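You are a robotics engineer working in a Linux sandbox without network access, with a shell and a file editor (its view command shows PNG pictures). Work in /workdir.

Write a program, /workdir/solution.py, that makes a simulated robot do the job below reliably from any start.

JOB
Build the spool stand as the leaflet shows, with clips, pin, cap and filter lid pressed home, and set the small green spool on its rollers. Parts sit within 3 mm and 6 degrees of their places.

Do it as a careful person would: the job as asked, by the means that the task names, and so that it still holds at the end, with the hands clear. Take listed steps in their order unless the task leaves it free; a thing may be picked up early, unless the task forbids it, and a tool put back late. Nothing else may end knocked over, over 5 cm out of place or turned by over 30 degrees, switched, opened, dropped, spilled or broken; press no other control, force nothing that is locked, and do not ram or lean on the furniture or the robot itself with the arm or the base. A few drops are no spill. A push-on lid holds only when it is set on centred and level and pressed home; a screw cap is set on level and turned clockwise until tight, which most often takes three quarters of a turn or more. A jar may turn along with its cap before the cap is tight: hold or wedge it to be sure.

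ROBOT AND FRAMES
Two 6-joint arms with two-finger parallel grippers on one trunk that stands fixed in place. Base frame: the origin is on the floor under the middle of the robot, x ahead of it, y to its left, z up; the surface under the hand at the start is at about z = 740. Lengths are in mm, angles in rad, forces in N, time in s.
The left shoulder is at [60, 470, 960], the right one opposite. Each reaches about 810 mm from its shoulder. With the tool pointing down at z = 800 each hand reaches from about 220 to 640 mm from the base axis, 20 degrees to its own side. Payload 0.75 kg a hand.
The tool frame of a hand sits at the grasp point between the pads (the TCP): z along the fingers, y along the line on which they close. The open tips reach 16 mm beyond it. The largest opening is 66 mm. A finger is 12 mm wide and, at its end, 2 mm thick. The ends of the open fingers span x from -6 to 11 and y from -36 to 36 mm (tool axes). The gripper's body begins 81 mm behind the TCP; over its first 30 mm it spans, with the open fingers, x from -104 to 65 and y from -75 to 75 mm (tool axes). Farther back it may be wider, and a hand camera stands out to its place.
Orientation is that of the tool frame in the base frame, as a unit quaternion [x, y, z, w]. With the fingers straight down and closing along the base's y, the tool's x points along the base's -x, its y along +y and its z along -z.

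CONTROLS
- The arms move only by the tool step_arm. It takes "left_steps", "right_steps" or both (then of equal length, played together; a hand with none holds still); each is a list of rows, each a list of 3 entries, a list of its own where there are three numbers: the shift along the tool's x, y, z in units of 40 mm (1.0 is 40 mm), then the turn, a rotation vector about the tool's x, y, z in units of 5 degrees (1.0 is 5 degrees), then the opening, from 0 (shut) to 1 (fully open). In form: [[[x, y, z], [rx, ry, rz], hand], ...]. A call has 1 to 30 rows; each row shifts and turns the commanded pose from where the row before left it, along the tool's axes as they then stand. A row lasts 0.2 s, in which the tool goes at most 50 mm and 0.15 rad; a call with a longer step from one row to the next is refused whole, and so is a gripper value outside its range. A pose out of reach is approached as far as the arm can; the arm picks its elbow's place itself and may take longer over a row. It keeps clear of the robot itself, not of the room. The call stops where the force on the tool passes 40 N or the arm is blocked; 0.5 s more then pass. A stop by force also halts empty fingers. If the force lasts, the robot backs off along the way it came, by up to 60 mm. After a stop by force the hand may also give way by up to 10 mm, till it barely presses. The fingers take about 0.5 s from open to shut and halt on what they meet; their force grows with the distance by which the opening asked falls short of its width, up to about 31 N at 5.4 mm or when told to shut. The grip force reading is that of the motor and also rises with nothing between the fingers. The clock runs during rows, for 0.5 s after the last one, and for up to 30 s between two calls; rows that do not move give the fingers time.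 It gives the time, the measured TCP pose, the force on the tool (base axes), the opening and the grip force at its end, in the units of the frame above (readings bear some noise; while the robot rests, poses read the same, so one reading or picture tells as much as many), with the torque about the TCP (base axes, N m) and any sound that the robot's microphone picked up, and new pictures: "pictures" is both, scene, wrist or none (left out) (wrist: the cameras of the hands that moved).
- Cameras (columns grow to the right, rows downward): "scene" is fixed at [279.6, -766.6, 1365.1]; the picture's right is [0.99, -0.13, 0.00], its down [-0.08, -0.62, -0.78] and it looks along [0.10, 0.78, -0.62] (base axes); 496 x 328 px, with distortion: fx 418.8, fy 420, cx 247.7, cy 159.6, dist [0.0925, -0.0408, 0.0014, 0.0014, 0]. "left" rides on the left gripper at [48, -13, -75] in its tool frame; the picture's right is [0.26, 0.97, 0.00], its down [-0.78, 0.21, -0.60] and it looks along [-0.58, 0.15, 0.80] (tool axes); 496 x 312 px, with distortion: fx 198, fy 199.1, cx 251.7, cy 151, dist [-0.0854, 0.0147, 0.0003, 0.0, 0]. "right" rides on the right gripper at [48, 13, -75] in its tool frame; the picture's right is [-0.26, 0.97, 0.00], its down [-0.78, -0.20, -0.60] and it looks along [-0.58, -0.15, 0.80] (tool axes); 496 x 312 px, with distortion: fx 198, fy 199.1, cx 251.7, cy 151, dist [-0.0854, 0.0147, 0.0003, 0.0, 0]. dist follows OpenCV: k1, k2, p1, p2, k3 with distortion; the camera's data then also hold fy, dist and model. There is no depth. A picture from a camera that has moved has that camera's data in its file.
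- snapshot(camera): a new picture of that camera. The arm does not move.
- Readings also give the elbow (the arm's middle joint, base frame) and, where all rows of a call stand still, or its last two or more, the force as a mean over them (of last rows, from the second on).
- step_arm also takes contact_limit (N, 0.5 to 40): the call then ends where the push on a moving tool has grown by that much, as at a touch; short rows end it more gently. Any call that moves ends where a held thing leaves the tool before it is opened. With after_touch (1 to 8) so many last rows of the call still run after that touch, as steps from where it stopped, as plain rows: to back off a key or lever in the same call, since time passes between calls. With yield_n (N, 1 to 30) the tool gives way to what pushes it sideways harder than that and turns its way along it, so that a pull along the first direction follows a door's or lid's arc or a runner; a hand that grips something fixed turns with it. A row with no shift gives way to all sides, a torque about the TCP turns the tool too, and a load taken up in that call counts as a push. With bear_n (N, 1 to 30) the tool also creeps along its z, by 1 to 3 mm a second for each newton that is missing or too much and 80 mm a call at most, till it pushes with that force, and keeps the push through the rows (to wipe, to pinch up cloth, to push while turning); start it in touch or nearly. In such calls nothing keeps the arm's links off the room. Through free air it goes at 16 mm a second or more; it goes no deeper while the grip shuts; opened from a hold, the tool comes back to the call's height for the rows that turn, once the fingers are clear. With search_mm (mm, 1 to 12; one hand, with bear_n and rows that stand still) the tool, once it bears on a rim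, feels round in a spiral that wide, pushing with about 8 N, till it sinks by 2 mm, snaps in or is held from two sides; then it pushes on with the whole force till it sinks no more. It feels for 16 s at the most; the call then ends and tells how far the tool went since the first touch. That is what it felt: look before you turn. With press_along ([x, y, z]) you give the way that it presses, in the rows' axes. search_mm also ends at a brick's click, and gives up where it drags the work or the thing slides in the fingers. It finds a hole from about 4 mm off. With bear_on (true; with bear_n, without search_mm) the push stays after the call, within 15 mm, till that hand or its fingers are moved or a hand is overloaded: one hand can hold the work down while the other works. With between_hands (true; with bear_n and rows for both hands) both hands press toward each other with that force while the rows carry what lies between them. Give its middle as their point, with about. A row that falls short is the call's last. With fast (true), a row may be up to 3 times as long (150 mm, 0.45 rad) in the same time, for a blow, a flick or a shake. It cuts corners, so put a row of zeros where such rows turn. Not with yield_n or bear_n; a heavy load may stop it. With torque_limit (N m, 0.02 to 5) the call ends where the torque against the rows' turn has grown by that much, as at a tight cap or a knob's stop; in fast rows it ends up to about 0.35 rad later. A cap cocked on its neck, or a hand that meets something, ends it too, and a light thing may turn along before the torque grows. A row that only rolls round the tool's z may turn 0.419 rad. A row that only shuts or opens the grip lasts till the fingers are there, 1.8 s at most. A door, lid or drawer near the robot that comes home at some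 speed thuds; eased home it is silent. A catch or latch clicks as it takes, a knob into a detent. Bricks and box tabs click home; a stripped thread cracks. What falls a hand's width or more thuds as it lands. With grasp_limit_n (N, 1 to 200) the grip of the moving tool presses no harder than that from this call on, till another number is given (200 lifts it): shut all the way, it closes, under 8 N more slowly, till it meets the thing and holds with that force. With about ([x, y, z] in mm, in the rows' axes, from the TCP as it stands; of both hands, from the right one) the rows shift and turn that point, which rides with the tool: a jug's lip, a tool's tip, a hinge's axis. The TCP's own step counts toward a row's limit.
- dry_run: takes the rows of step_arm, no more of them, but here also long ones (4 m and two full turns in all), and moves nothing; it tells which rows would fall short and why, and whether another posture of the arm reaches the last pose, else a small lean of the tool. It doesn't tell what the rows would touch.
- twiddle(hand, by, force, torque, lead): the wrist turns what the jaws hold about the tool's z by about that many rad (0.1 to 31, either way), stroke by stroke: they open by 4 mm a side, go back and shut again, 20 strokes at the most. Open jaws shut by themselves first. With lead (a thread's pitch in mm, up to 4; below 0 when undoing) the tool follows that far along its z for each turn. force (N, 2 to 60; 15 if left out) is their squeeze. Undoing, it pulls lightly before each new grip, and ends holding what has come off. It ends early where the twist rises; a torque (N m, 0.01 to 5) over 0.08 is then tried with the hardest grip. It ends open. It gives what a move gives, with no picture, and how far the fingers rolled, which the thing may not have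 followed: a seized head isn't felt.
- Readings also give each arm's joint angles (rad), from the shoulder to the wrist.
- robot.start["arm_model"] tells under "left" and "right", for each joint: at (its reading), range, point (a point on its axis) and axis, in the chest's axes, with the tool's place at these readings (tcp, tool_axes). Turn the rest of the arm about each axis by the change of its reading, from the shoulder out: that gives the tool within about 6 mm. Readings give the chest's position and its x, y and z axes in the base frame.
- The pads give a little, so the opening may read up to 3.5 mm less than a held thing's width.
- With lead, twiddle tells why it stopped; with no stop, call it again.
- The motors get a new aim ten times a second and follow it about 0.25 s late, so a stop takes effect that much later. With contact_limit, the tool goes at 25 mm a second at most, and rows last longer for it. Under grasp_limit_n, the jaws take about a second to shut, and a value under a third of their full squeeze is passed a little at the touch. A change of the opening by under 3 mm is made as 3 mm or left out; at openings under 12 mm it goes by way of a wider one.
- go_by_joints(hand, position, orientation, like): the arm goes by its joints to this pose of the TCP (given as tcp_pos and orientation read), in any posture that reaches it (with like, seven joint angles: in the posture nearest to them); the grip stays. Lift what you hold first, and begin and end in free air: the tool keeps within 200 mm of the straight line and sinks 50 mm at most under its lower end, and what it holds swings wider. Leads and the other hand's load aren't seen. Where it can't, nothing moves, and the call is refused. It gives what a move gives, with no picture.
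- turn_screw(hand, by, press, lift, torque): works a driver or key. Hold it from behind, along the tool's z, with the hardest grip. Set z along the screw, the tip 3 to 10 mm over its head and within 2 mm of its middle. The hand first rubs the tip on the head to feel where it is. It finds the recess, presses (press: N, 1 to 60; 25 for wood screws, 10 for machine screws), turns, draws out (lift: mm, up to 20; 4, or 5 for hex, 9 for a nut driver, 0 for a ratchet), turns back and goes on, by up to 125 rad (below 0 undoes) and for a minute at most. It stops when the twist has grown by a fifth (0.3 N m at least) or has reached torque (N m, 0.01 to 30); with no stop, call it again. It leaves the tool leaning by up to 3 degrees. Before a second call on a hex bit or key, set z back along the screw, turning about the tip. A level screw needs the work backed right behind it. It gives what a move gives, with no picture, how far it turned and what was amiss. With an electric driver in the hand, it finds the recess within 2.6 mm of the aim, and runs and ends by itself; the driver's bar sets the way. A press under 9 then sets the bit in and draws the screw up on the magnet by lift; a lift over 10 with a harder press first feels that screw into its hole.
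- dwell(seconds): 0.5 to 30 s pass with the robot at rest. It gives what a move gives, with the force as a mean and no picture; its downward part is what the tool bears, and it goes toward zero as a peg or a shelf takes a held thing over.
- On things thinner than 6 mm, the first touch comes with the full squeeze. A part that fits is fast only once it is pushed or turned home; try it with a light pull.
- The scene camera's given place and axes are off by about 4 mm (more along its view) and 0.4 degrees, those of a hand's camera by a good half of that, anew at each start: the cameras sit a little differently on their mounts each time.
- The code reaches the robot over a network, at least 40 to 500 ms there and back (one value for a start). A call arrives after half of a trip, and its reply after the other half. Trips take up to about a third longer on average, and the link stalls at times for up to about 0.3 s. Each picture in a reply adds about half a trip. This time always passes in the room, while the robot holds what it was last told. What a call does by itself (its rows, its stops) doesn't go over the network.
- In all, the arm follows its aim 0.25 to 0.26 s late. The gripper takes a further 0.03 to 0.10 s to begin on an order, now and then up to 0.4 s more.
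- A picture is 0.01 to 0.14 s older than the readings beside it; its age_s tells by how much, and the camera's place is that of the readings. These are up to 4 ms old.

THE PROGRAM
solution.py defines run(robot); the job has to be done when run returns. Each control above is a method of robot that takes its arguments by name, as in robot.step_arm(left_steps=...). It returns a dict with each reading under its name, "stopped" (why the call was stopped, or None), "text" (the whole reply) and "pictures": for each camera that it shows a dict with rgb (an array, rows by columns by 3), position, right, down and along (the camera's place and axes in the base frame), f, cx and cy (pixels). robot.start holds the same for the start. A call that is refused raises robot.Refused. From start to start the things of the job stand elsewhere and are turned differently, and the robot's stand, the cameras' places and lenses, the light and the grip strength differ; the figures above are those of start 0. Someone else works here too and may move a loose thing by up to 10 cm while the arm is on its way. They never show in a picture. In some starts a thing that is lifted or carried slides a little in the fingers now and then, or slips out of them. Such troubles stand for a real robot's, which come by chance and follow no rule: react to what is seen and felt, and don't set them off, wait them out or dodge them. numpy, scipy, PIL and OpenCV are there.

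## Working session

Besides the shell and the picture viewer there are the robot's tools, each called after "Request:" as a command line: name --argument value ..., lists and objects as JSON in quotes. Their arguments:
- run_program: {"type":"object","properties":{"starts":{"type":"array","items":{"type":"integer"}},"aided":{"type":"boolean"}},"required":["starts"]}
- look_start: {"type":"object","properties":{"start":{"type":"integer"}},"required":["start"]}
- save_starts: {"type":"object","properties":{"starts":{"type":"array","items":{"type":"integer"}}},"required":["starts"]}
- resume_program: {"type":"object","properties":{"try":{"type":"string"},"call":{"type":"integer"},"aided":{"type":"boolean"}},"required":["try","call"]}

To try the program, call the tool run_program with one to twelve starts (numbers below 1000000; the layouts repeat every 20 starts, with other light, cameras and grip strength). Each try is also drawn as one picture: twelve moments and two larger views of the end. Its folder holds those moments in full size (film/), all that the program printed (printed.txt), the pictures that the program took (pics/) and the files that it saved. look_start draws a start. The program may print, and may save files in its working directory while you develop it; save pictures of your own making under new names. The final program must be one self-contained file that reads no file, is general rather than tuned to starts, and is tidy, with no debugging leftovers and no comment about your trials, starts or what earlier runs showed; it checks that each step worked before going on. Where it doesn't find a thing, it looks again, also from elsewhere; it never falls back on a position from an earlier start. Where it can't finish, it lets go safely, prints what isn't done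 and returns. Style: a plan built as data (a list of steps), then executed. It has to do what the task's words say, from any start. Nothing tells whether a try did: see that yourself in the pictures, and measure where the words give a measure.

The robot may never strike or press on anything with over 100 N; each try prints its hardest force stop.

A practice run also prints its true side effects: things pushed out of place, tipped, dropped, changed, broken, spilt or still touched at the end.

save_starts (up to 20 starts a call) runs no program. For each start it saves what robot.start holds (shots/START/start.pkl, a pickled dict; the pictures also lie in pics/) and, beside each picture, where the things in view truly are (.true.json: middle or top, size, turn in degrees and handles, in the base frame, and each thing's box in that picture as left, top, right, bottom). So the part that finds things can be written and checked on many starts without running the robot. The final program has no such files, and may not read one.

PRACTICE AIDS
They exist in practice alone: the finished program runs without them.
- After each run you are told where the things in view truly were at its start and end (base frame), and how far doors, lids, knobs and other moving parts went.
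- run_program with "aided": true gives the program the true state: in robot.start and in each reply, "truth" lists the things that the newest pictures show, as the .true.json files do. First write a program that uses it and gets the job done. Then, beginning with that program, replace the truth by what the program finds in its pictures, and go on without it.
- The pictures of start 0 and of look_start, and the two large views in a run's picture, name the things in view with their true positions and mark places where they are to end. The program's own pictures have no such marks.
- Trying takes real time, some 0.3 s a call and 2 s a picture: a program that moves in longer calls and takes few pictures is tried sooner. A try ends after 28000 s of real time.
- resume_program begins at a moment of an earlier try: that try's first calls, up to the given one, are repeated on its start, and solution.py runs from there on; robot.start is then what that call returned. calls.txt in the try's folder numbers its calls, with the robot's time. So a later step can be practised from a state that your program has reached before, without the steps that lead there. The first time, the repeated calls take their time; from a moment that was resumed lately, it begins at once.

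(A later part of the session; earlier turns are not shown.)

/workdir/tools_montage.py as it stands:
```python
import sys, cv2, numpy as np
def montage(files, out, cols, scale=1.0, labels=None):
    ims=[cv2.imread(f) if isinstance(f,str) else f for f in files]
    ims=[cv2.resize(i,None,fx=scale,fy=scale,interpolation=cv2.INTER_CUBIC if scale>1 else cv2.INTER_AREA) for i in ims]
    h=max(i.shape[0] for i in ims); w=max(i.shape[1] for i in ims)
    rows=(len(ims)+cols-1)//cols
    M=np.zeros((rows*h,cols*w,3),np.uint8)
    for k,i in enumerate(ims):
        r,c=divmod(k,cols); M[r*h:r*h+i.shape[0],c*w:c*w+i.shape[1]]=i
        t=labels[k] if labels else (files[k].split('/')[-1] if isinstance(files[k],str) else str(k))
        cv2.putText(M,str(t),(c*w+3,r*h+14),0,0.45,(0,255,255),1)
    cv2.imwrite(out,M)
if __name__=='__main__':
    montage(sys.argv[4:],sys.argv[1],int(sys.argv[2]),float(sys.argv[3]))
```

View /workdir/tmp/a.png

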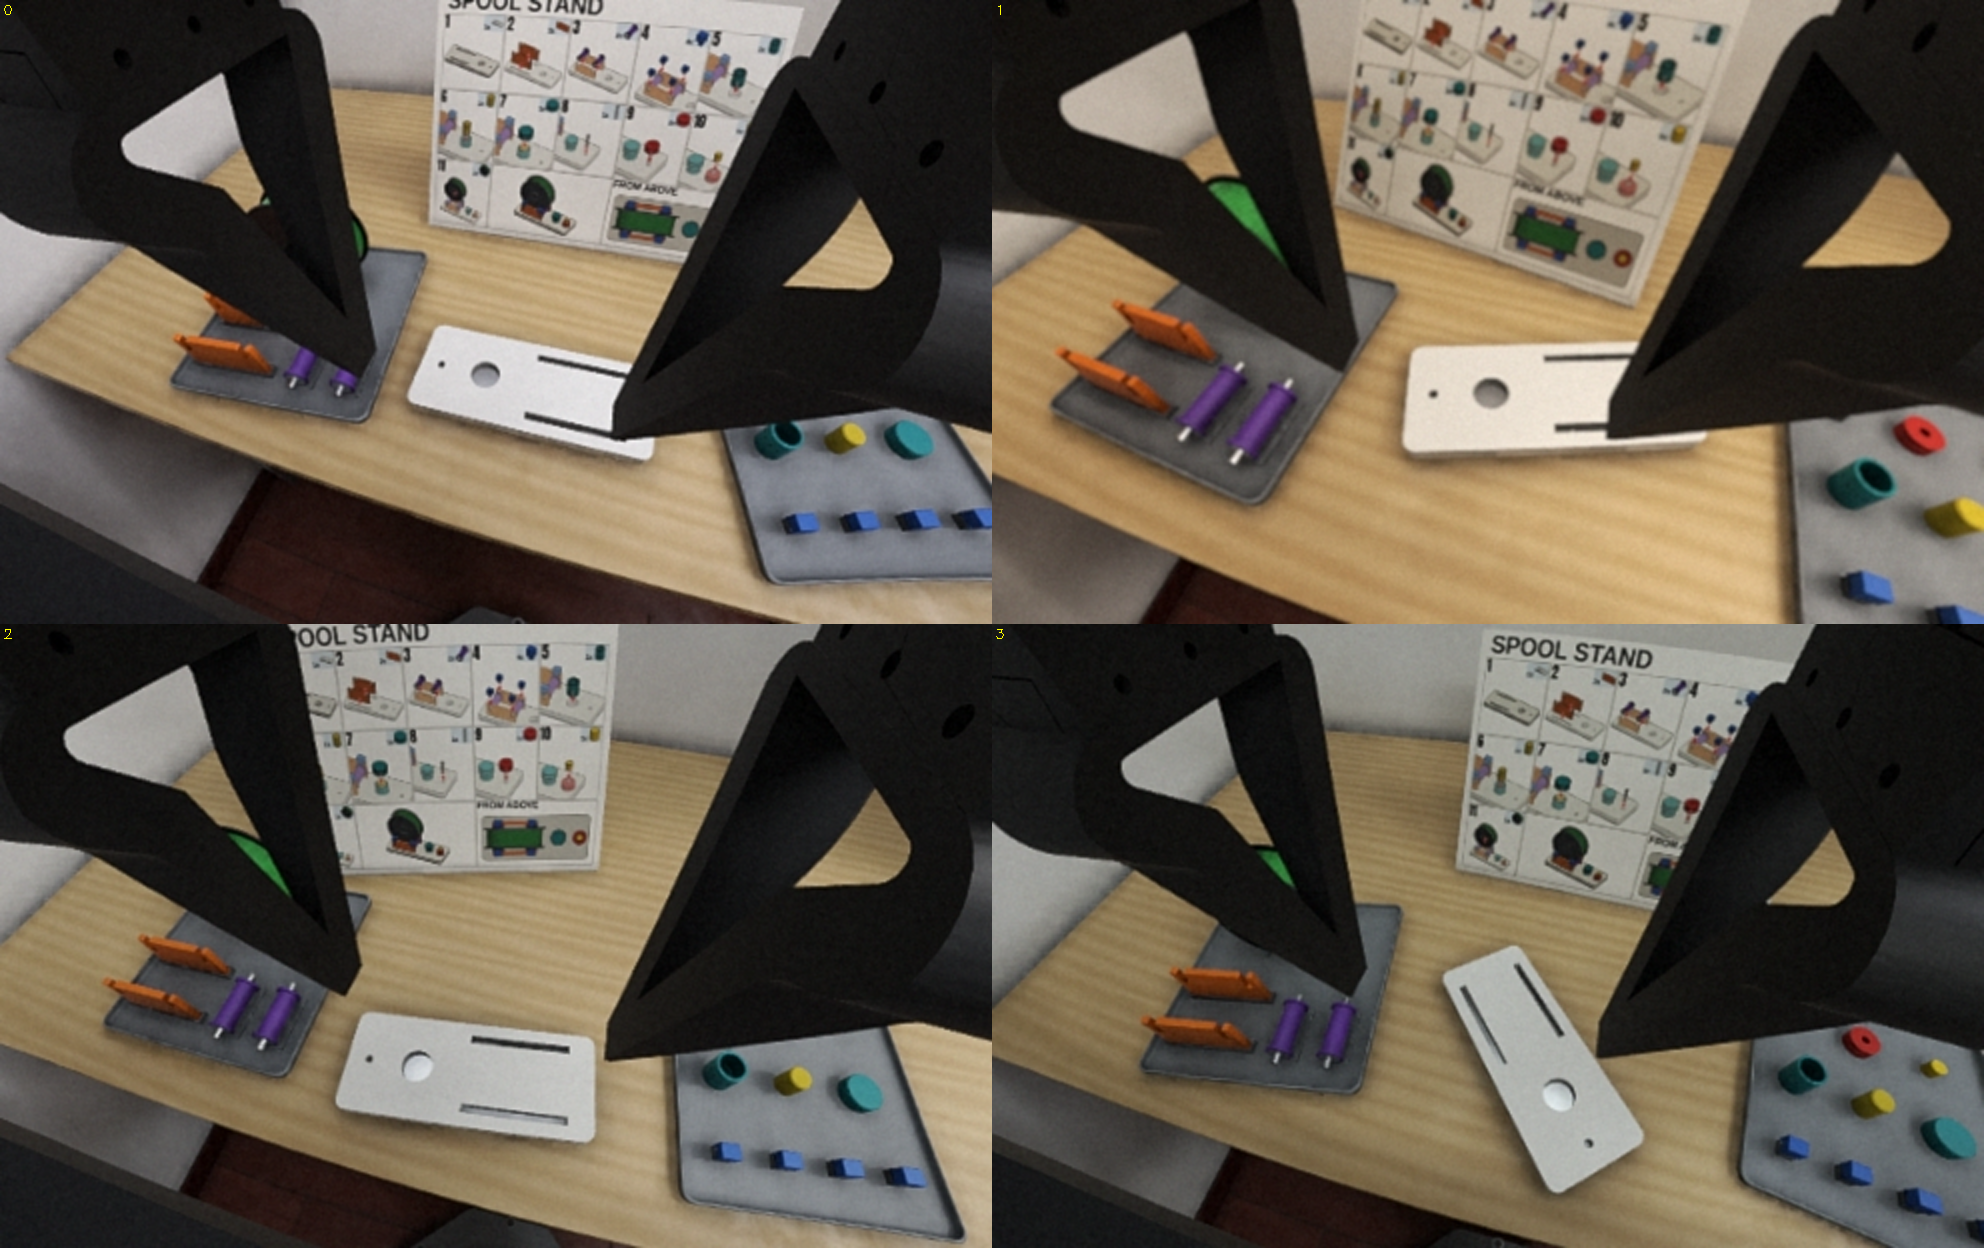

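```bash
cd /workdir; cat > tmp/tri.py <<'E'
import pickle,numpy as np,cv2
d=pickle.load(open('shots/0/start.pkl','rb'))
def ray(p,uv):
    K=np.array([[p['f'],0,p['cx']],[0,p['fy'],p['cy']],[0,0,1]])
    n=cv2.undistortPoints(np.array([[uv]],float),K,p['dist'])[0,0]
    v=n[0]*p['right']+n[1]*p['down']+p['along']; return p['position'],v/np.linalg.norm(v)
def tri(rs):
    A=sum(np.eye(3)-np.outer(v,v) for o,v in rs); b=sum((np.eye(3)-np.outer(v,v))@o for o,v in rs)
    return np.linalg.solve(A,b)
S=d['pictures']['scene'];L=d['pictures']['left']
print(tri([ray(S,(330,127)),ray(L,(281,200))]))
for uv in [(330,127),(394,194)]:
    o,v=ray(S,uv);print(o+v*(742-o[2])/v[2])
print(tri([ray(S,(496,90)),ray(L,(94,307))]))
E
python3 tmp/tri.py
cat > dev_base.py <<'E'
import numpy as np, cv2, pickle
from scipy.spatial.transform import Rotation as Rot

def down_R(yaw=0.0):
    return Rot.from_euler('z',yaw,degrees=True).as_matrix()@np.diag([-1.,1.,-1.])
class Arm:
    def __init__(s,robot,side):
        s.robot=robot;s.side=side;s.open=1.0;s.r=robot.start
    def pose(s):
        return np.array(s.r[s.side+'_tcp_pos'],float),Rot.from_quat(s.r[s.side+'_orientation']).as_matrix()
    def rows(s,p0,R0,p,R,n=None,step=30,rstep=0.12):
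        rv=Rot.from_matrix(R0.T@R).as_rotvec()
        n=n or max(1,int(np.ceil(max(np.linalg.norm(p-p0)/step,np.linalg.norm(rv)/rstep))))
        out=[];Rc=R0
        for i in range(n):
            out.append([list(Rc.T@(p-p0)/n/40),list(np.degrees(rv/n)/5),s.open])
            Rc=Rc@Rot.from_rotvec(rv/n).as_matrix()
        return out
    def step(s,rows,**k):
        s.r=s.robot.step_arm(**{s.side+'_steps':rows},**k);return s.r
    def go(s,p,R,**k):
        p0,R0=s.pose()
        r=s.step(s.rows(p0,R0,np.array(p,float),R),**k)
        p1,R1=s.pose()
        print(s.side,'go',np.round(p,1),'err',np.round(p1-p,1),np.round(np.degrees(Rot.from_matrix(R1@R.T).as_rotvec()),2),'F',r[s.side+'_contact_force'],r['stopped'],'t',r['time_s'])
        return r
E
cat dev_base.py - > solution.py <<'E'
def run(robot):
    L=Arm(robot,'left');Rr=Arm(robot,'right')
    print(robot.start.keys())
    r=L.step([[[0,0,0],[0,0,0],1.0]]); print(r['text']); print(r.keys())
    for i in range(3):
        L.step([[[0,0,0],[0,0,0],1.0]]); print(L.pose()[0])
    L.go([400,100,950],down_R(0))
    for i in range(3):
        L.step([[[0,0,0],[0,0,0],1.0]]); print(L.pose()[0])
    for d in [1,1,1,1,-1,-1,-1,-1]:
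        L.step([[[0,d/40,0],[0,0,0],1.0]]); print(d,L.pose()[0],L.r['left_contact_force'])
    for d in [1,1,1,1,-1,-1,-1,-1]:
        L.step([[[0,0,d/40],[0,0,0],1.0]]); print(d,L.pose()[0],L.r['left_contact_force'])
    Rr.go([350,-350,1000],down_R(0))
    Rt=Rot.from_euler('y',-30,degrees=True).as_matrix()@down_R(0)
    for p in [(520,150,930),(520,50,930),(520,-50,930)]:
        L.go(p,Rt,pictures='both')
E
```

```text
[673.73963944 248.45476213 686.78613158]
[612.88999274 121.80896804 742.        ]
[ 676.01132561 -144.87625953  742.        ]
[ 793.94984333 -162.61650318  999.24636743]
```

Request:
run_program --starts '[0]' --aided true

```text
start 0: the program ran to its end; ended at 30 s after 28 calls; force stops 0; side effects: none; picture: runs/003_start0/film.png
truly, at the start (base frame, mm): spool stand base middle [432.0, 56.0, 750.0], turned 91.0 degrees; side cheek middle [369.0, 394.0, 770.0], turned -84.0 degrees; spool roller middle [399.0, 308.0, 758.0], turned -84.0 degrees; side cheek middle [428.0, 401.0, 770.0], turned -84.0 degrees; spool roller middle [405.0, 253.0, 758.0], turned -84.0 degrees; filter pot middle [434.0, -185.0, 761.0], turned -75.0 degrees; filter wad middle [452.0, -252.0, 759.0], turned -75.0 degrees; guide pulley middle [525.0, -233.0, 751.0], turned -75.0 degrees; small green spool middle [519.0, 357.0, 814.0], turned -84.0 degrees; axle clip middle [360.0, -199.0, 756.0], turned -75.0 degrees; axle clip middle [374.0, -252.0, 756.0], turned -75.0 degrees; axle clip middle [388.0, -305.0, 756.0], turned -75.0 degrees; axle clip middle [402.0, -358.0, 756.0], turned -75.0 degrees; filter lid middle [471.0, -325.0, 752.0], turned -75.0 degrees; pulley pin middle [507.0, -166.0, 764.0], turned -75.0 degrees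; pin cap middle [543.0, -306.0, 751.0], turned -75.0 degrees
truly, at the end (base frame, mm): spool stand base middle [432.0, 56.0, 750.0], turned 91.0 degrees; side cheek middle [369.0, 394.0, 770.0], turned -84.0 degrees; spool roller middle [399.0, 308.0, 758.0], turned -84.0 degrees; side cheek middle [428.0, 401.0, 770.0], turned -84.0 degrees; filter pot middle [434.0, -185.0, 761.0], turned -75.0 degrees; filter wad middle [452.0, -252.0, 759.0], turned -75.0 degrees; guide pulley middle [525.0, -233.0, 751.0], turned -75.0 degrees; small green spool middle [519.0, 357.0, 814.0], turned -84.0 degrees; axle clip middle [360.0, -199.0, 756.0], turned -75.0 degrees; axle clip middle [374.0, -252.0, 756.0], turned -75.0 degrees; axle clip middle [388.0, -305.0, 756.0], turned -75.0 degrees; axle clip middle [402.0, -358.0, 756.0], turned -75.0 degrees; filter lid middle [471.0, -325.0, 752.0], turned -75.0 degrees; pulley pin middle [507.0, -166.0, 764.0], turned -75.0 degrees; pin cap middle [543.0, -306.0, 751.0], turned -75.0 degrees; spool stand leaflet middle [762.0, 58.0, 873.0], turned -88.0 degrees
002, 1.0, 0.01, -0.004]
left_contact_force: [1.2, -1.9, 1.6]
left_mean force: [1.6, -2.05, 1.18]
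left_torque: [0.04, 0.14, -0.07]
left_opening: 66.0
left_finger_force: 0.1
left_joint angles: [1.079, 0.45, 0.0, 0.981, 0.0, 1.733, 1.075]
left_elbow: [147.1, 308.0, 1204.1]
right_tcp_pos: [345.0, -236.8, 1049.2]
right_orientation: [-0.001, 1.0, -0.005, -0.006]
right_contact_force: [1.9, 1.6, 1.1]
right_mean force: [1.28, 0.58, 1.13]
right_torque: [-0.01, 0.16, -0.03]
right_opening: 66.0
right_finger_force: 0.0
right_joint angles: [0.686, 0.04, 0.0, 1.559, 0.0, 1.56, 0.682]
right_elbow: [116.0, -425.0, 1257.1]
left joints allow a turn about the tool's z of: [4.014, -1.92]
chest position: [0.1, 0.2, 960.2]
chest axes: [[1.0, 0.0, 0.0], [0.0, 1.0, 0.0], [0.0, 0.0, 1.0]]
dict_keys(['stopped', 'text', 'time_s', 'left_tcp_pos', 'left_orientation', 'left_contact_force', 'left_mean force', 'left_torque', 'left_opening', 'left_finger_force', 'left_joint angles', 'left_elbow', 'right_tcp_pos', 'right_orientation', 'right_contact_force', 'right_mean force', 'right_torque', 'right_opening', 'right_finger_force', 'right_joint angles', 'right_elbow', "left joints allow a turn about the tool's z of", 'chest position', 'chest axes', 'truth', 'pictures'])
[ 284.9   49.9 1046.2]
[ 284.9   49.9 1046.2]
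[ 284.9   49.9 1046.2]
left go [400 100 950] err [-0.5 -1.3  6.1] [-0.57  0.23  0.11] F [-0.9, 1.0, 2.9] None t 5.5
[399.5  98.4 955.8]
[400.6  98.4 955.3]
[400.5  98.5 955.1]
1 [400.2  98.5 953.9] [0.9, -2.6, 3.1]
1 [399.1  99.6 951.4] [3.8, -4.4, 1.2]
1 [398.7 100.  950. ] [3.2, -4.9, 1.8]
1 [397.9 101.1 947.2] [5.4, -8.1, 2.7]
-1 [397.8 101.2 947.2] [2.4, -3.7, -0.7]
-1 [397.6 101.5 947.2] [-1.9, 3.4, -2.4]
-1 [398.  101.1 948.7] [-6.5, 6.4, -2.5]
-1 [398.  101.  948.8] [-3.8, 4.9, -1.4]
1 [398.2 100.8 948.9] [-3.4, 3.1, -1.3]
1 [398.6 100.5 949.2] [-3.9, 3.0, -0.4]
1 [398.9 100.3 949.2] [-3.4, 4.8, 0.4]
1 [399.2  99.8 949.1] [-1.7, 3.6, 0.6]
-1 [399.3  99.7 949.1] [-4.6, 4.5, -1.4]
-1 [399.  100.  949.1] [-5.1, 4.6, -1.3]
-1 [398.7 100.2 949.1] [-2.8, 3.0, -2.0]
-1 [398.3 100.5 948.9] [-3.2, 3.9, -1.6]
right go [ 350 -350 1000] err [ 1.   2.7 -0.8] [-0.11  0.46 -0.23] F [7.1, 4.0, 1.8] None t 25.0
left go [520 150 930] err [-0.6 -3.6 -4.4] [-0.05  1.04 -0.25] F [7.2, -6.6, 0.7] None t 26.7
left go [520  50 930] err [0.2 3.3 5.8] [ 0.11 -0.85  0.03] F [-10.1, 11.5, -1.1] None t 28.4
left go [520 -50 930] err [ 1.8 57.6  3.4] [ 0.13 -0.6   0.39] F [-8.1, 10.3, -0.4] None t 29.8
```

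```bash
cd /workdir; ls -R runs/003_start0; head -20 runs/003_start0/printed.txt; tail -5 runs/003_start0/calls.txt; cat runs/003_start0/pics/*left.true.json | head -c 1500
```

```text
runs/003_start0:
calls.txt
film
film.png
pics
printed.txt
solution.py

runs/003_start0/film:
00_0s.png
01_6s.png
02_6s.png
03_11s.png
04_17s.png
05_22s.png
06_22s.png
07_27s.png
08_28s.png
09_30s.png
10_30s.png
11_30s.png

runs/003_start0/pics:
000_left.json
000_left.png
000_right.json
000_right.png
000_scene.json
000_scene.png
030_left.json
030_left.png
030_scene.json
030_scene.png
031_left.json
031_left.png
031_scene.json
031_scene.png
032_left.json
032_left.png
032_scene.json
032_scene.png
dict_keys(['stopped', 'text', 'time_s', 'left_tcp_pos', 'left_orientation', 'left_contact_force', 'left_torque', 'left_opening', 'left_finger_force', 'left_joint angles', 'left_elbow', 'right_tcp_pos', 'right_orientation', 'right_contact_force', 'right_torque', 'right_opening', 'right_finger_force', 'right_joint angles', 'right_elbow', 'chest position', 'chest axes', 'truth', 'pictures', 'arm_model'])
time_s: 0.8
left_tcp_pos: [285.0, 49.9, 1046.3]
left_orientation: [0.002, 1.0, 0.01, -0.004]
left_contact_force: [1.2, -1.9, 1.6]
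left_mean force: [1.6, -2.05, 1.18]
left_torque: [0.04, 0.14, -0.07]
left_opening: 66.0
left_finger_force: 0.1
left_joint angles: [1.079, 0.45, 0.0, 0.981, 0.0, 1.733, 1.075]
left_elbow: [147.1, 308.0, 1204.1]
right_tcp_pos: [345.0, -236.8, 1049.2]
right_orientation: [-0.001, 1.0, -0.005, -0.006]
right_contact_force: [1.9, 1.6, 1.1]
right_mean force: [1.28, 0.58, 1.13]
right_torque: [-0.01, 0.16, -0.03]
right_opening: 66.0
right_finger_force: 0.0
right_joint angles: [0.686, 0.04, 0.0, 1.559, 0.0, 1.56, 0.682]
right_elbow: [116.0, -425.0, 1257.1]
24 23.3 s step_arm
25 25.0 s step_arm
26 26.7 s step_arm
27 28.4 s step_arm
28 29.8 s step_armcat: 'runs/003_start0/pics/*left.true.json': No such file or directory
```

View /workdir/runs/003_start0/film.png

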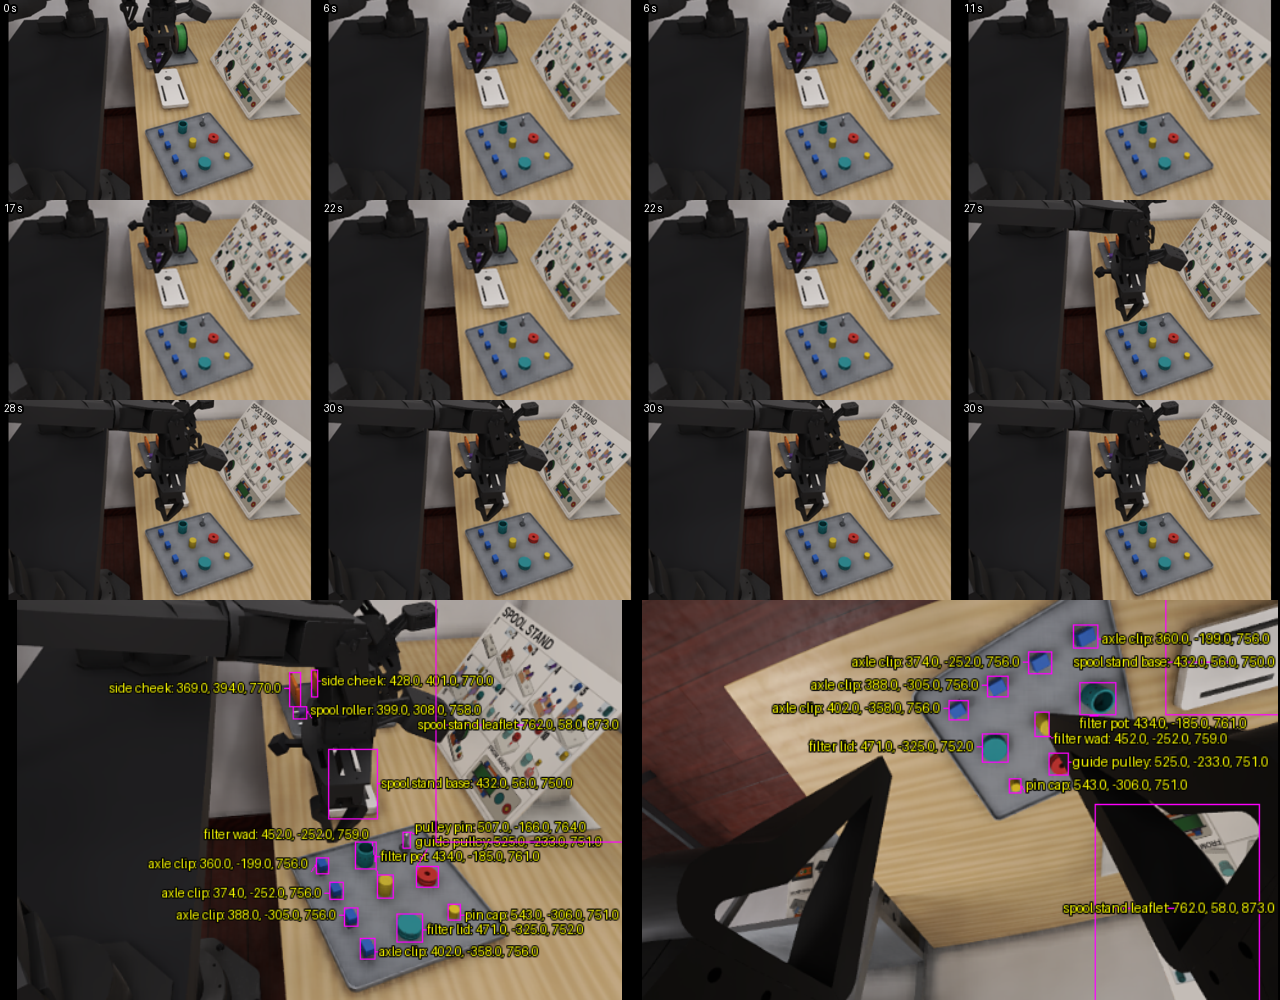

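```bash
cd /workdir; python3 -c "
import cv2,numpy as np,pickle
from tools_montage import *
ims=[]
for i in ['030','031','032']:
    im=cv2.imread(f'runs/003_start0/pics/{i}_left.png'); ims.append(im[::-1,::-1].copy())
montage(ims,'tmp/a.png',2,2.0)
"; cat runs/003_start0/pics/030_left.json
```

```text
{"position": [442.0, 133.1, 969.2], "right": [-0.2229, 0.9669, -0.1242], "down": [0.3892, 0.2051, 0.898], "along": [0.8938, 0.1519, -0.4222], "f": 198.0, "cx": 251.7, "cy": 151.0, "fy": 199.1, "dist": [-0.0854, 0.0147, 0.0003, 0.0, 0], "model": "radial", "age_s": 0.085}
```

View /workdir/tmp/a.png

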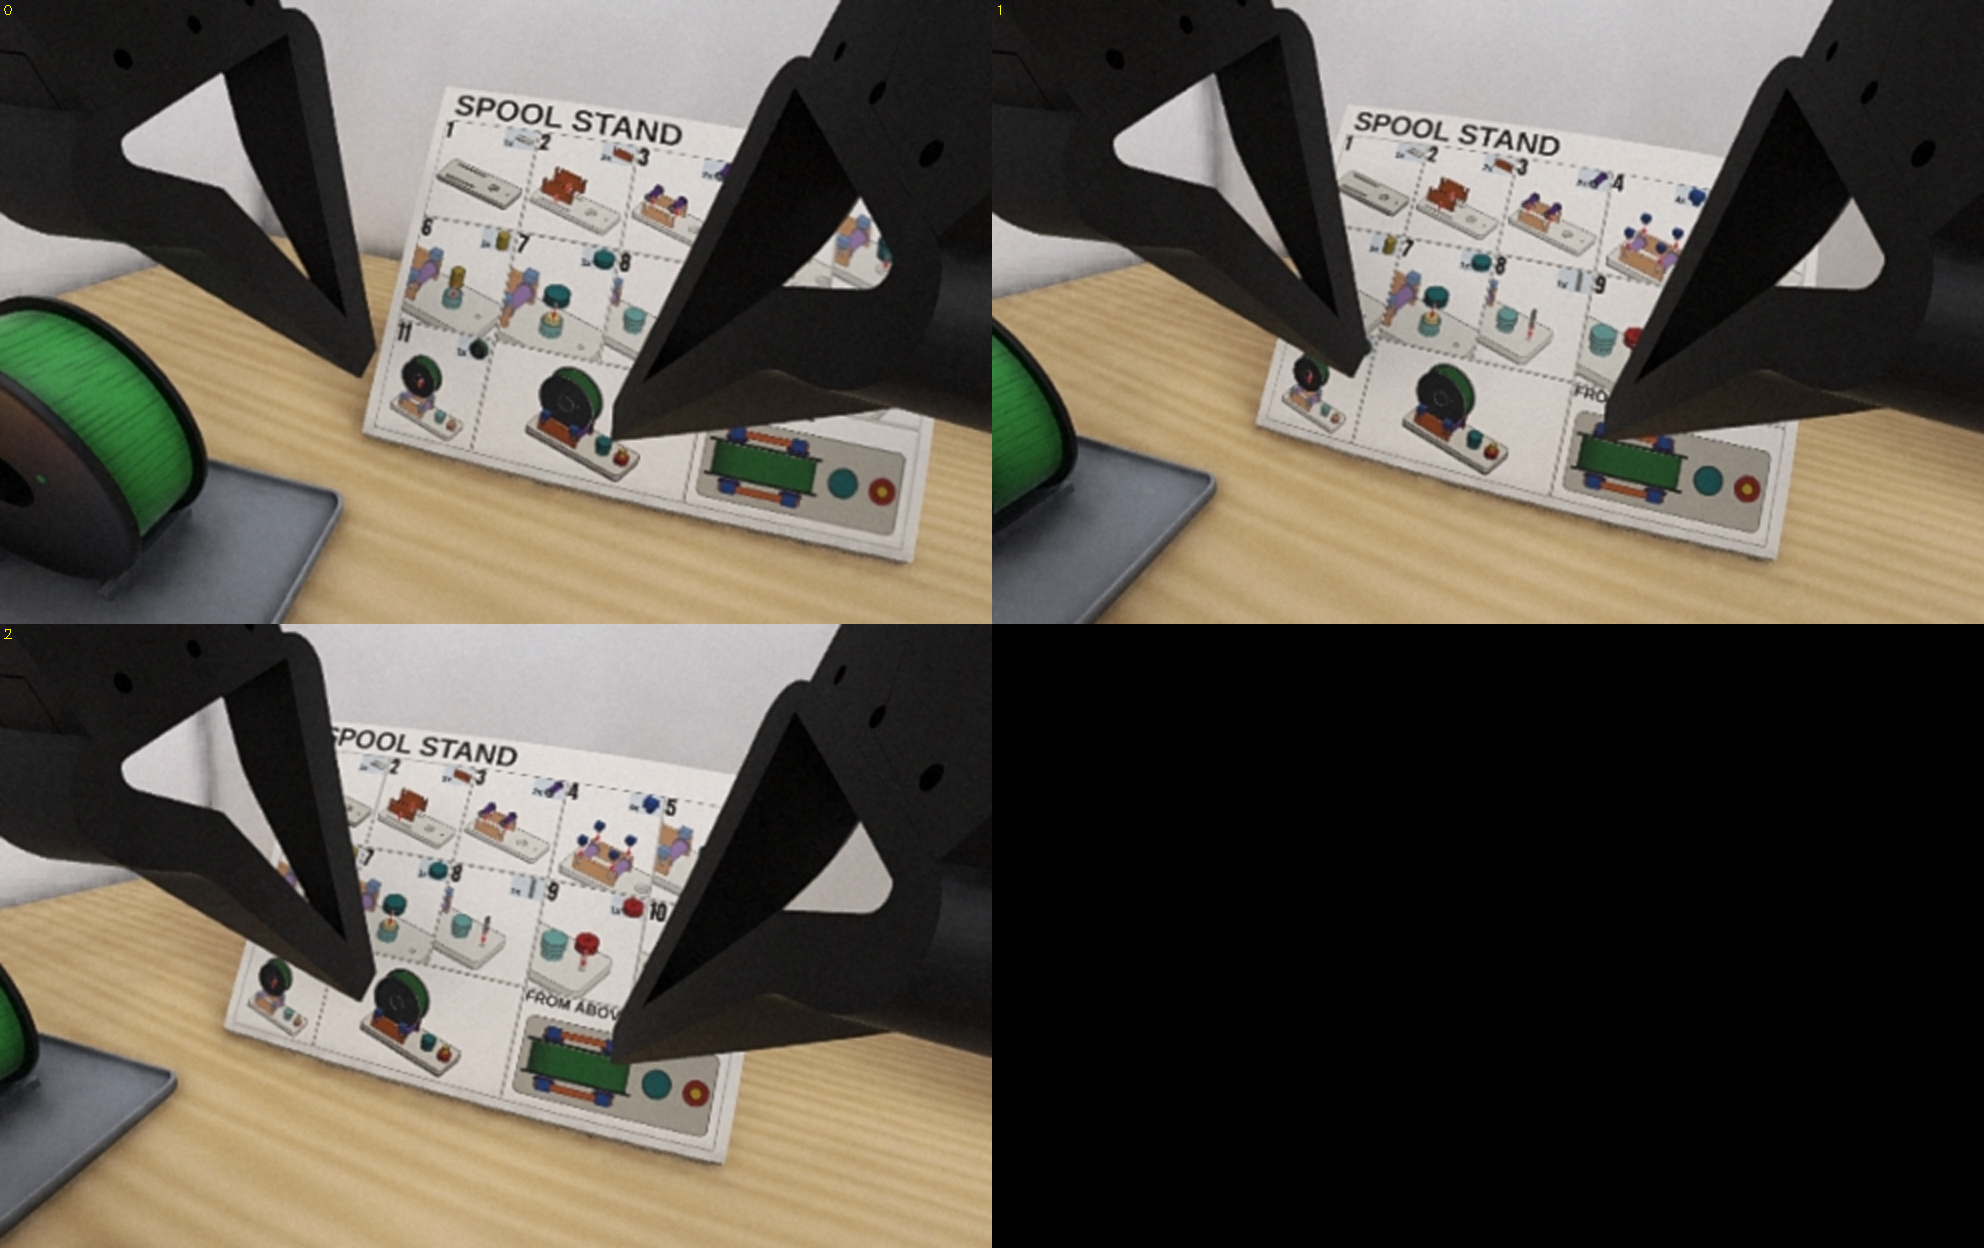

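```bash
cd /workdir; cat > dev_base.py <<'E'
import numpy as np, cv2, pickle
from scipy.spatial.transform import Rotation as Rot
np.set_printoptions(suppress=True,precision=2,linewidth=160)
LOG=[]
def down_R(yaw=0.0):
    return Rot.from_euler('z',yaw,degrees=True).as_matrix()@np.diag([-1.,1.,-1.])
def rot(ax,deg): return Rot.from_euler(ax,deg,degrees=True).as_matrix()
def save(name='log.pkl'):
    pickle.dump(LOG,open(name,'wb'))
TRUTH={}
def note_truth(r):
    for t in (r.get('truth') or []):
        L=TRUTH.setdefault(t['name'],[])
        for i,u in enumerate(L):
            if np.linalg.norm(np.array(u['centre'])-t['centre'])<20: L[i]=t;break
        else: L.append(t)
class Arm:
    def __init__(s,robot,side):
        s.robot=robot;s.side=side;s.open=1.0;s.r=robot.start
        s.cp,s.cR=s.pose()
    def pose(s):
        return np.array(s.r[s.side+'_tcp_pos'],float),Rot.from_quat(s.r[s.side+'_orientation']).as_matrix()
    def rows(s,p,R,n=None,step=30,rstep=0.12):
        p=np.array(p,float);p0,R0=s.cp,s.cR
        rv=Rot.from_matrix(R0.T@R).as_rotvec()
        n=n or max(1,int(np.ceil(max(np.linalg.norm(p-p0)/step,np.linalg.norm(rv)/rstep))))
        out=[];Rc=R0
        for i in range(n):
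            out.append([list(Rc.T@(p-p0)/n/40),list(np.degrees(rv/n)/5),s.open])
            Rc=Rc@Rot.from_rotvec(rv/n).as_matrix()
        s.cp,s.cR=p,R
        return out
    def still(s,n=1): return [[[0,0,0],[0,0,0],s.open]]*n
    def step(s,rows,tag='',**k):
        while len(rows)>30:
            s.step(rows[:30]);rows=rows[30:]
        s.r=s.robot.step_arm(**{s.side+'_steps':rows},**k)
        LOG.append(dict(side=s.side,cp=s.cp.copy(),cR=s.cR.copy(),r=dict(s.r),tag=tag,k=k,rows=rows))
        note_truth(s.r)
        return s.r
    def report(s,tag=''):
        p1,R1=s.pose();r=s.r
        print(s.side,tag,np.round(s.cp,1),'err',np.round(p1-s.cp,1),np.round(np.degrees(Rot.from_matrix(R1@s.cR.T).as_rotvec()),2),'F',r[s.side+'_contact_force'],r['stopped'],'t',r['time_s'])
    def go(s,p,R,tag='',n=None,**k):
        r=s.step(s.rows(p,R,n)+s.still(1),tag,**k)
        s.report(tag)
        if 'short' in r['text'] or 'reach' in r['text']: print([l for l in r['text'].split('\n') if 'short' in l or 'reach' in l])
        return r
E
cat dev_base.py - > solution.py <<'E'
def run(robot):
    L=Arm(robot,'left');Rr=Arm(robot,'right');note_truth(robot.start)
    Rt=rot('y',-30)@down_R(0)
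    Rr.go([350,-350,1000],down_R(0))
    L.go([450,120,980],Rt,pictures='both')
    lf=TRUTH['spool stand leaflet'][0];print(lf)
    c=np.array(lf['centre']);yaw=lf['yaw']+90
    Y=rot('z',yaw)
    up=Y@np.array([np.sin(np.radians(30)),0,np.cos(np.radians(30))]);left=Y@np.array([0,1.,0]);nrm=np.cross(up,left)
    if nrm[0]>0:nrm=-nrm
    c=c+nrm*0
    for arm,us in ((L,(130,50)),(Rr,(-50,-130))):
        sg=1 if arm is L else -1
        R=rot('z',yaw-sg*20)@rot('y',-50)@down_R(0)
        arm.go(c+left*us[0]+nrm*170+up*60,R)
        for u in us:
            for v in (100,15,-70):
                arm.go(c+left*u+up*v+nrm*60,R,pictures='wrist',tag='leaf')
        arm.go(c+left*us[0]+nrm*170+up*60,R)
        arm.go([350,sg*350,1000],down_R(0))
    save()
E
```

```text
(no output)
```

Request:
run_program --starts '[19]' --aided true

```text
start 19: the program ran to its end; ended at 40 s after 20 calls; force stops 0; side effects: none; picture: runs/004_start19/film.png
truly, at the start (base frame, mm): spool stand base middle [333.0, 90.0, 750.0], turned 81.0 degrees; side cheek middle [310.0, 447.0, 770.0], turned -90.0 degrees; spool roller middle [329.0, 358.0, 758.0], turned -90.0 degrees; side cheek middle [370.0, 447.0, 770.0], turned -90.0 degrees; spool roller middle [329.0, 303.0, 758.0], turned -90.0 degrees; filter pot middle [432.0, -132.0, 761.0], turned -92.0 degrees; filter wad middle [429.0, -202.0, 759.0], turned -92.0 degrees; guide pulley middle [504.0, -205.0, 751.0], turned -92.0 degrees; small green spool middle [455.0, 393.0, 814.0], turned -90.0 degrees; axle clip middle [357.0, -124.0, 756.0], turned -92.0 degrees; axle clip middle [355.0, -179.0, 756.0], turned -92.0 degrees; axle clip middle [353.0, -234.0, 756.0], turned -92.0 degrees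; axle clip middle [350.0, -289.0, 756.0], turned -92.0 degrees; filter lid middle [426.0, -277.0, 752.0], turned -92.0 degrees; pulley pin middle [507.0, -135.0, 764.0], turned -92.0 degrees; pin cap middle [501.0, -280.0, 751.0], turned -92.0 degrees
truly, at the end (base frame, mm): spool stand base middle [333.0, 90.0, 750.0], turned 81.0 degrees; side cheek middle [310.0, 447.0, 770.0], turned -90.0 degrees; spool roller middle [329.0, 358.0, 758.0], turned -90.0 degrees; side cheek middle [370.0, 447.0, 770.0], turned -90.0 degrees; spool roller middle [329.0, 303.0, 758.0], turned -90.0 degrees; filter pot middle [432.0, -132.0, 761.0], turned -92.0 degrees; filter wad middle [429.0, -202.0, 759.0], turned -92.0 degrees; guide pulley middle [504.0, -205.0, 751.0], turned -92.0 degrees; small green spool middle [449.0, 391.0, 814.0], turned -94.0 degrees; axle clip middle [357.0, -124.0, 756.0], turned -92.0 degrees; axle clip middle [355.0, -179.0, 756.0], turned -92.0 degrees; axle clip middle [353.0, -234.0, 756.0], turned -92.0 degrees; axle clip middle [350.0, -289.0, 756.0], turned -92.0 degrees; filter lid middle [426.0, -277.0, 752.0], turned -92.0 degrees; pin cap middle [501.0, -280.0, 751.0], turned -92.0 degrees; spool stand parts tray middle [395.0, 392.0, 746.0], turned -90.0 degrees
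] F [8.3, -9.9, 0.5] None t 3.6
{'name': 'spool stand leaflet', 'centre': [666.0, 232.0, 873.0], 'size': [420.0, 193.0, 265.0], 'yaw': -90.0, 'tilt': 0, 'foot_top_z': [740.0, 1005.0]}
left  [ 548.8  362.  1010. ] err [-1.  -3.2 -4.1] [-0.79  0.76 -0.39] F [5.5, -2.1, -0.2] None t 6.2
left leaf [664.  362.  989.6] err [-3.8 -3.6 -3.9] [-0.75  0.75 -0.49] F [-12.4, -0.5, -1.2] None t 7.8
left leaf [621.5 362.  916. ] err [ 1.7  0.7 -2.9] [-1.01  0.33  0.19] F [4.9, -0.6, 0.8] None t 9.3
left leaf [579.  362.  842.4] err [ 3.2 -0.2  3.9] [-0.96 -0.31  0.39] F [2.1, 0.7, 3.1] None t 10.8
left leaf [664.  282.  989.6] err [-2.2  1.4 -2.3] [-0.6   0.62 -0.03] F [-11.0, 5.0, -1.6] None t 13.1
left leaf [621.5 282.  916. ] err [ 0.7  1.3 -7.8] [-0.67  1.05  0.28] F [8.4, -2.0, -0.8] None t 14.6
left leaf [579.  282.  842.4] err [24.5 -1.3 42.7] [-0.61  0.2   0.4 ] F [1.0, 2.0, 2.6] None t 16.0
["left hand out of reach, approached as far as the arm can: row 2 (row 2: the arm can't take that pose from this posture; short by 18.0 mm and 0.0 rad)"]
left  [ 548.8  362.  1010. ] err [18.6 -0.9 25.6] [-0.57  1.76 -0.49] F [0.2, -0.7, -5.8] None t 18.4
left  [ 350.  350. 1000.] err [22.3  4.5 36.6] [-0.34  1.15 -0.11] F [-0.2, 0.5, -4.9] None t 20.8
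right  [ 548.8  182.  1010. ] err [ -53.  -150.3    1.7] [-1.93 13.48 -5.6 ] F [-3.1, -6.9, -0.8] None t 24.4
['right hand out of reach, approached as far as the arm can: row 14 (row 14: the arm is stretched; short by 10.0 mm and 0.017 rad)']
right leaf [664.  182.  989.6] err [-168.5 -150.4   13.6] [-2.9  13.94 -5.62] F [-3.3, -5.2, 0.8] None t 25.2
['right hand out of reach, approached as far as the arm can: row 1 (row 1: the arm is stretched; short by 25.0 mm and 0.0 rad)']
right leaf [621.5 182.  916. ] err [-184.4 -149.8   12.5] [-4.06 14.32 -5.47] F [10.7, 16.5, 0.0] None t 26.7
right leaf [579.  182.  842.4] err [-199.4 -151.    28.2] [-3.97 14.08 -5.57] F [6.0, 14.2, -3.0] None t 28.2
right leaf [664.  102.  989.6] err [-177.  -151.6    0.6] [-3.97 14.96 -5.62] F [-0.5, -1.1, -5.9] None t 30.5
right leaf [621.5 102.  916. ] err [-190.5 -150.3   22. ] [-3.68 14.27 -5.43] F [6.9, 11.5, -0.5] None t 31.9
right leaf [579.  102.  842.4] err [-204.  -147.3   42.2] [-2.78 13.59 -5.47] F [2.9, 4.3, 2.2] None t 33.4
right  [ 548.8  182.  1010. ] err [-158.3 -141.9   37.6] [-2.86 13.69 -5.87] F [-7.9, -16.6, -6.3] None t 35.7
right  [ 350. -350. 1000.] err [-201.1 -120.4  115.1] [-1.26 12.98 -4.94] F [2.7, 1.6, 3.6] None t 40.3
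```

```bash
cd /workdir; ls runs/004_start19 runs/004_start19/pics | head -60; python3 -c "
import cv2,numpy as np,pickle
from tools_montage import *
Lg=pickle.load(open('runs/004_start19/log.pkl','rb'))
ims=[l['r']['pictures']['left']['rgb'][::-1,::-1,::-1].copy() for l in Lg if l['tag']=='leaf' and l['side']=='left']
montage([ims[i] for i in (0,3,1,4,2,5)],'tmp/a.png',2,2.0)
"
```

```text
runs/004_start19:
calls.txt
film
film.png
log.pkl
pics
printed.txt
solution.py

runs/004_start19/pics:
000_left.json
000_left.png
000_right.json
000_right.png
000_scene.json
000_scene.png
002_left.json
002_left.png
002_scene.json
002_scene.png
004_left.json
004_left.png
005_left.json
005_left.png
007_left.json
007_left.png
008_left.json
008_left.png
009_left.json
009_left.png
011_left.json
011_left.png
016_right.json
016_right.png
017_right.json
017_right.png
019_right.json
019_right.png
020_right.json
020_right.png
021_right.json
021_right.png
023_right.json
023_right.png
```

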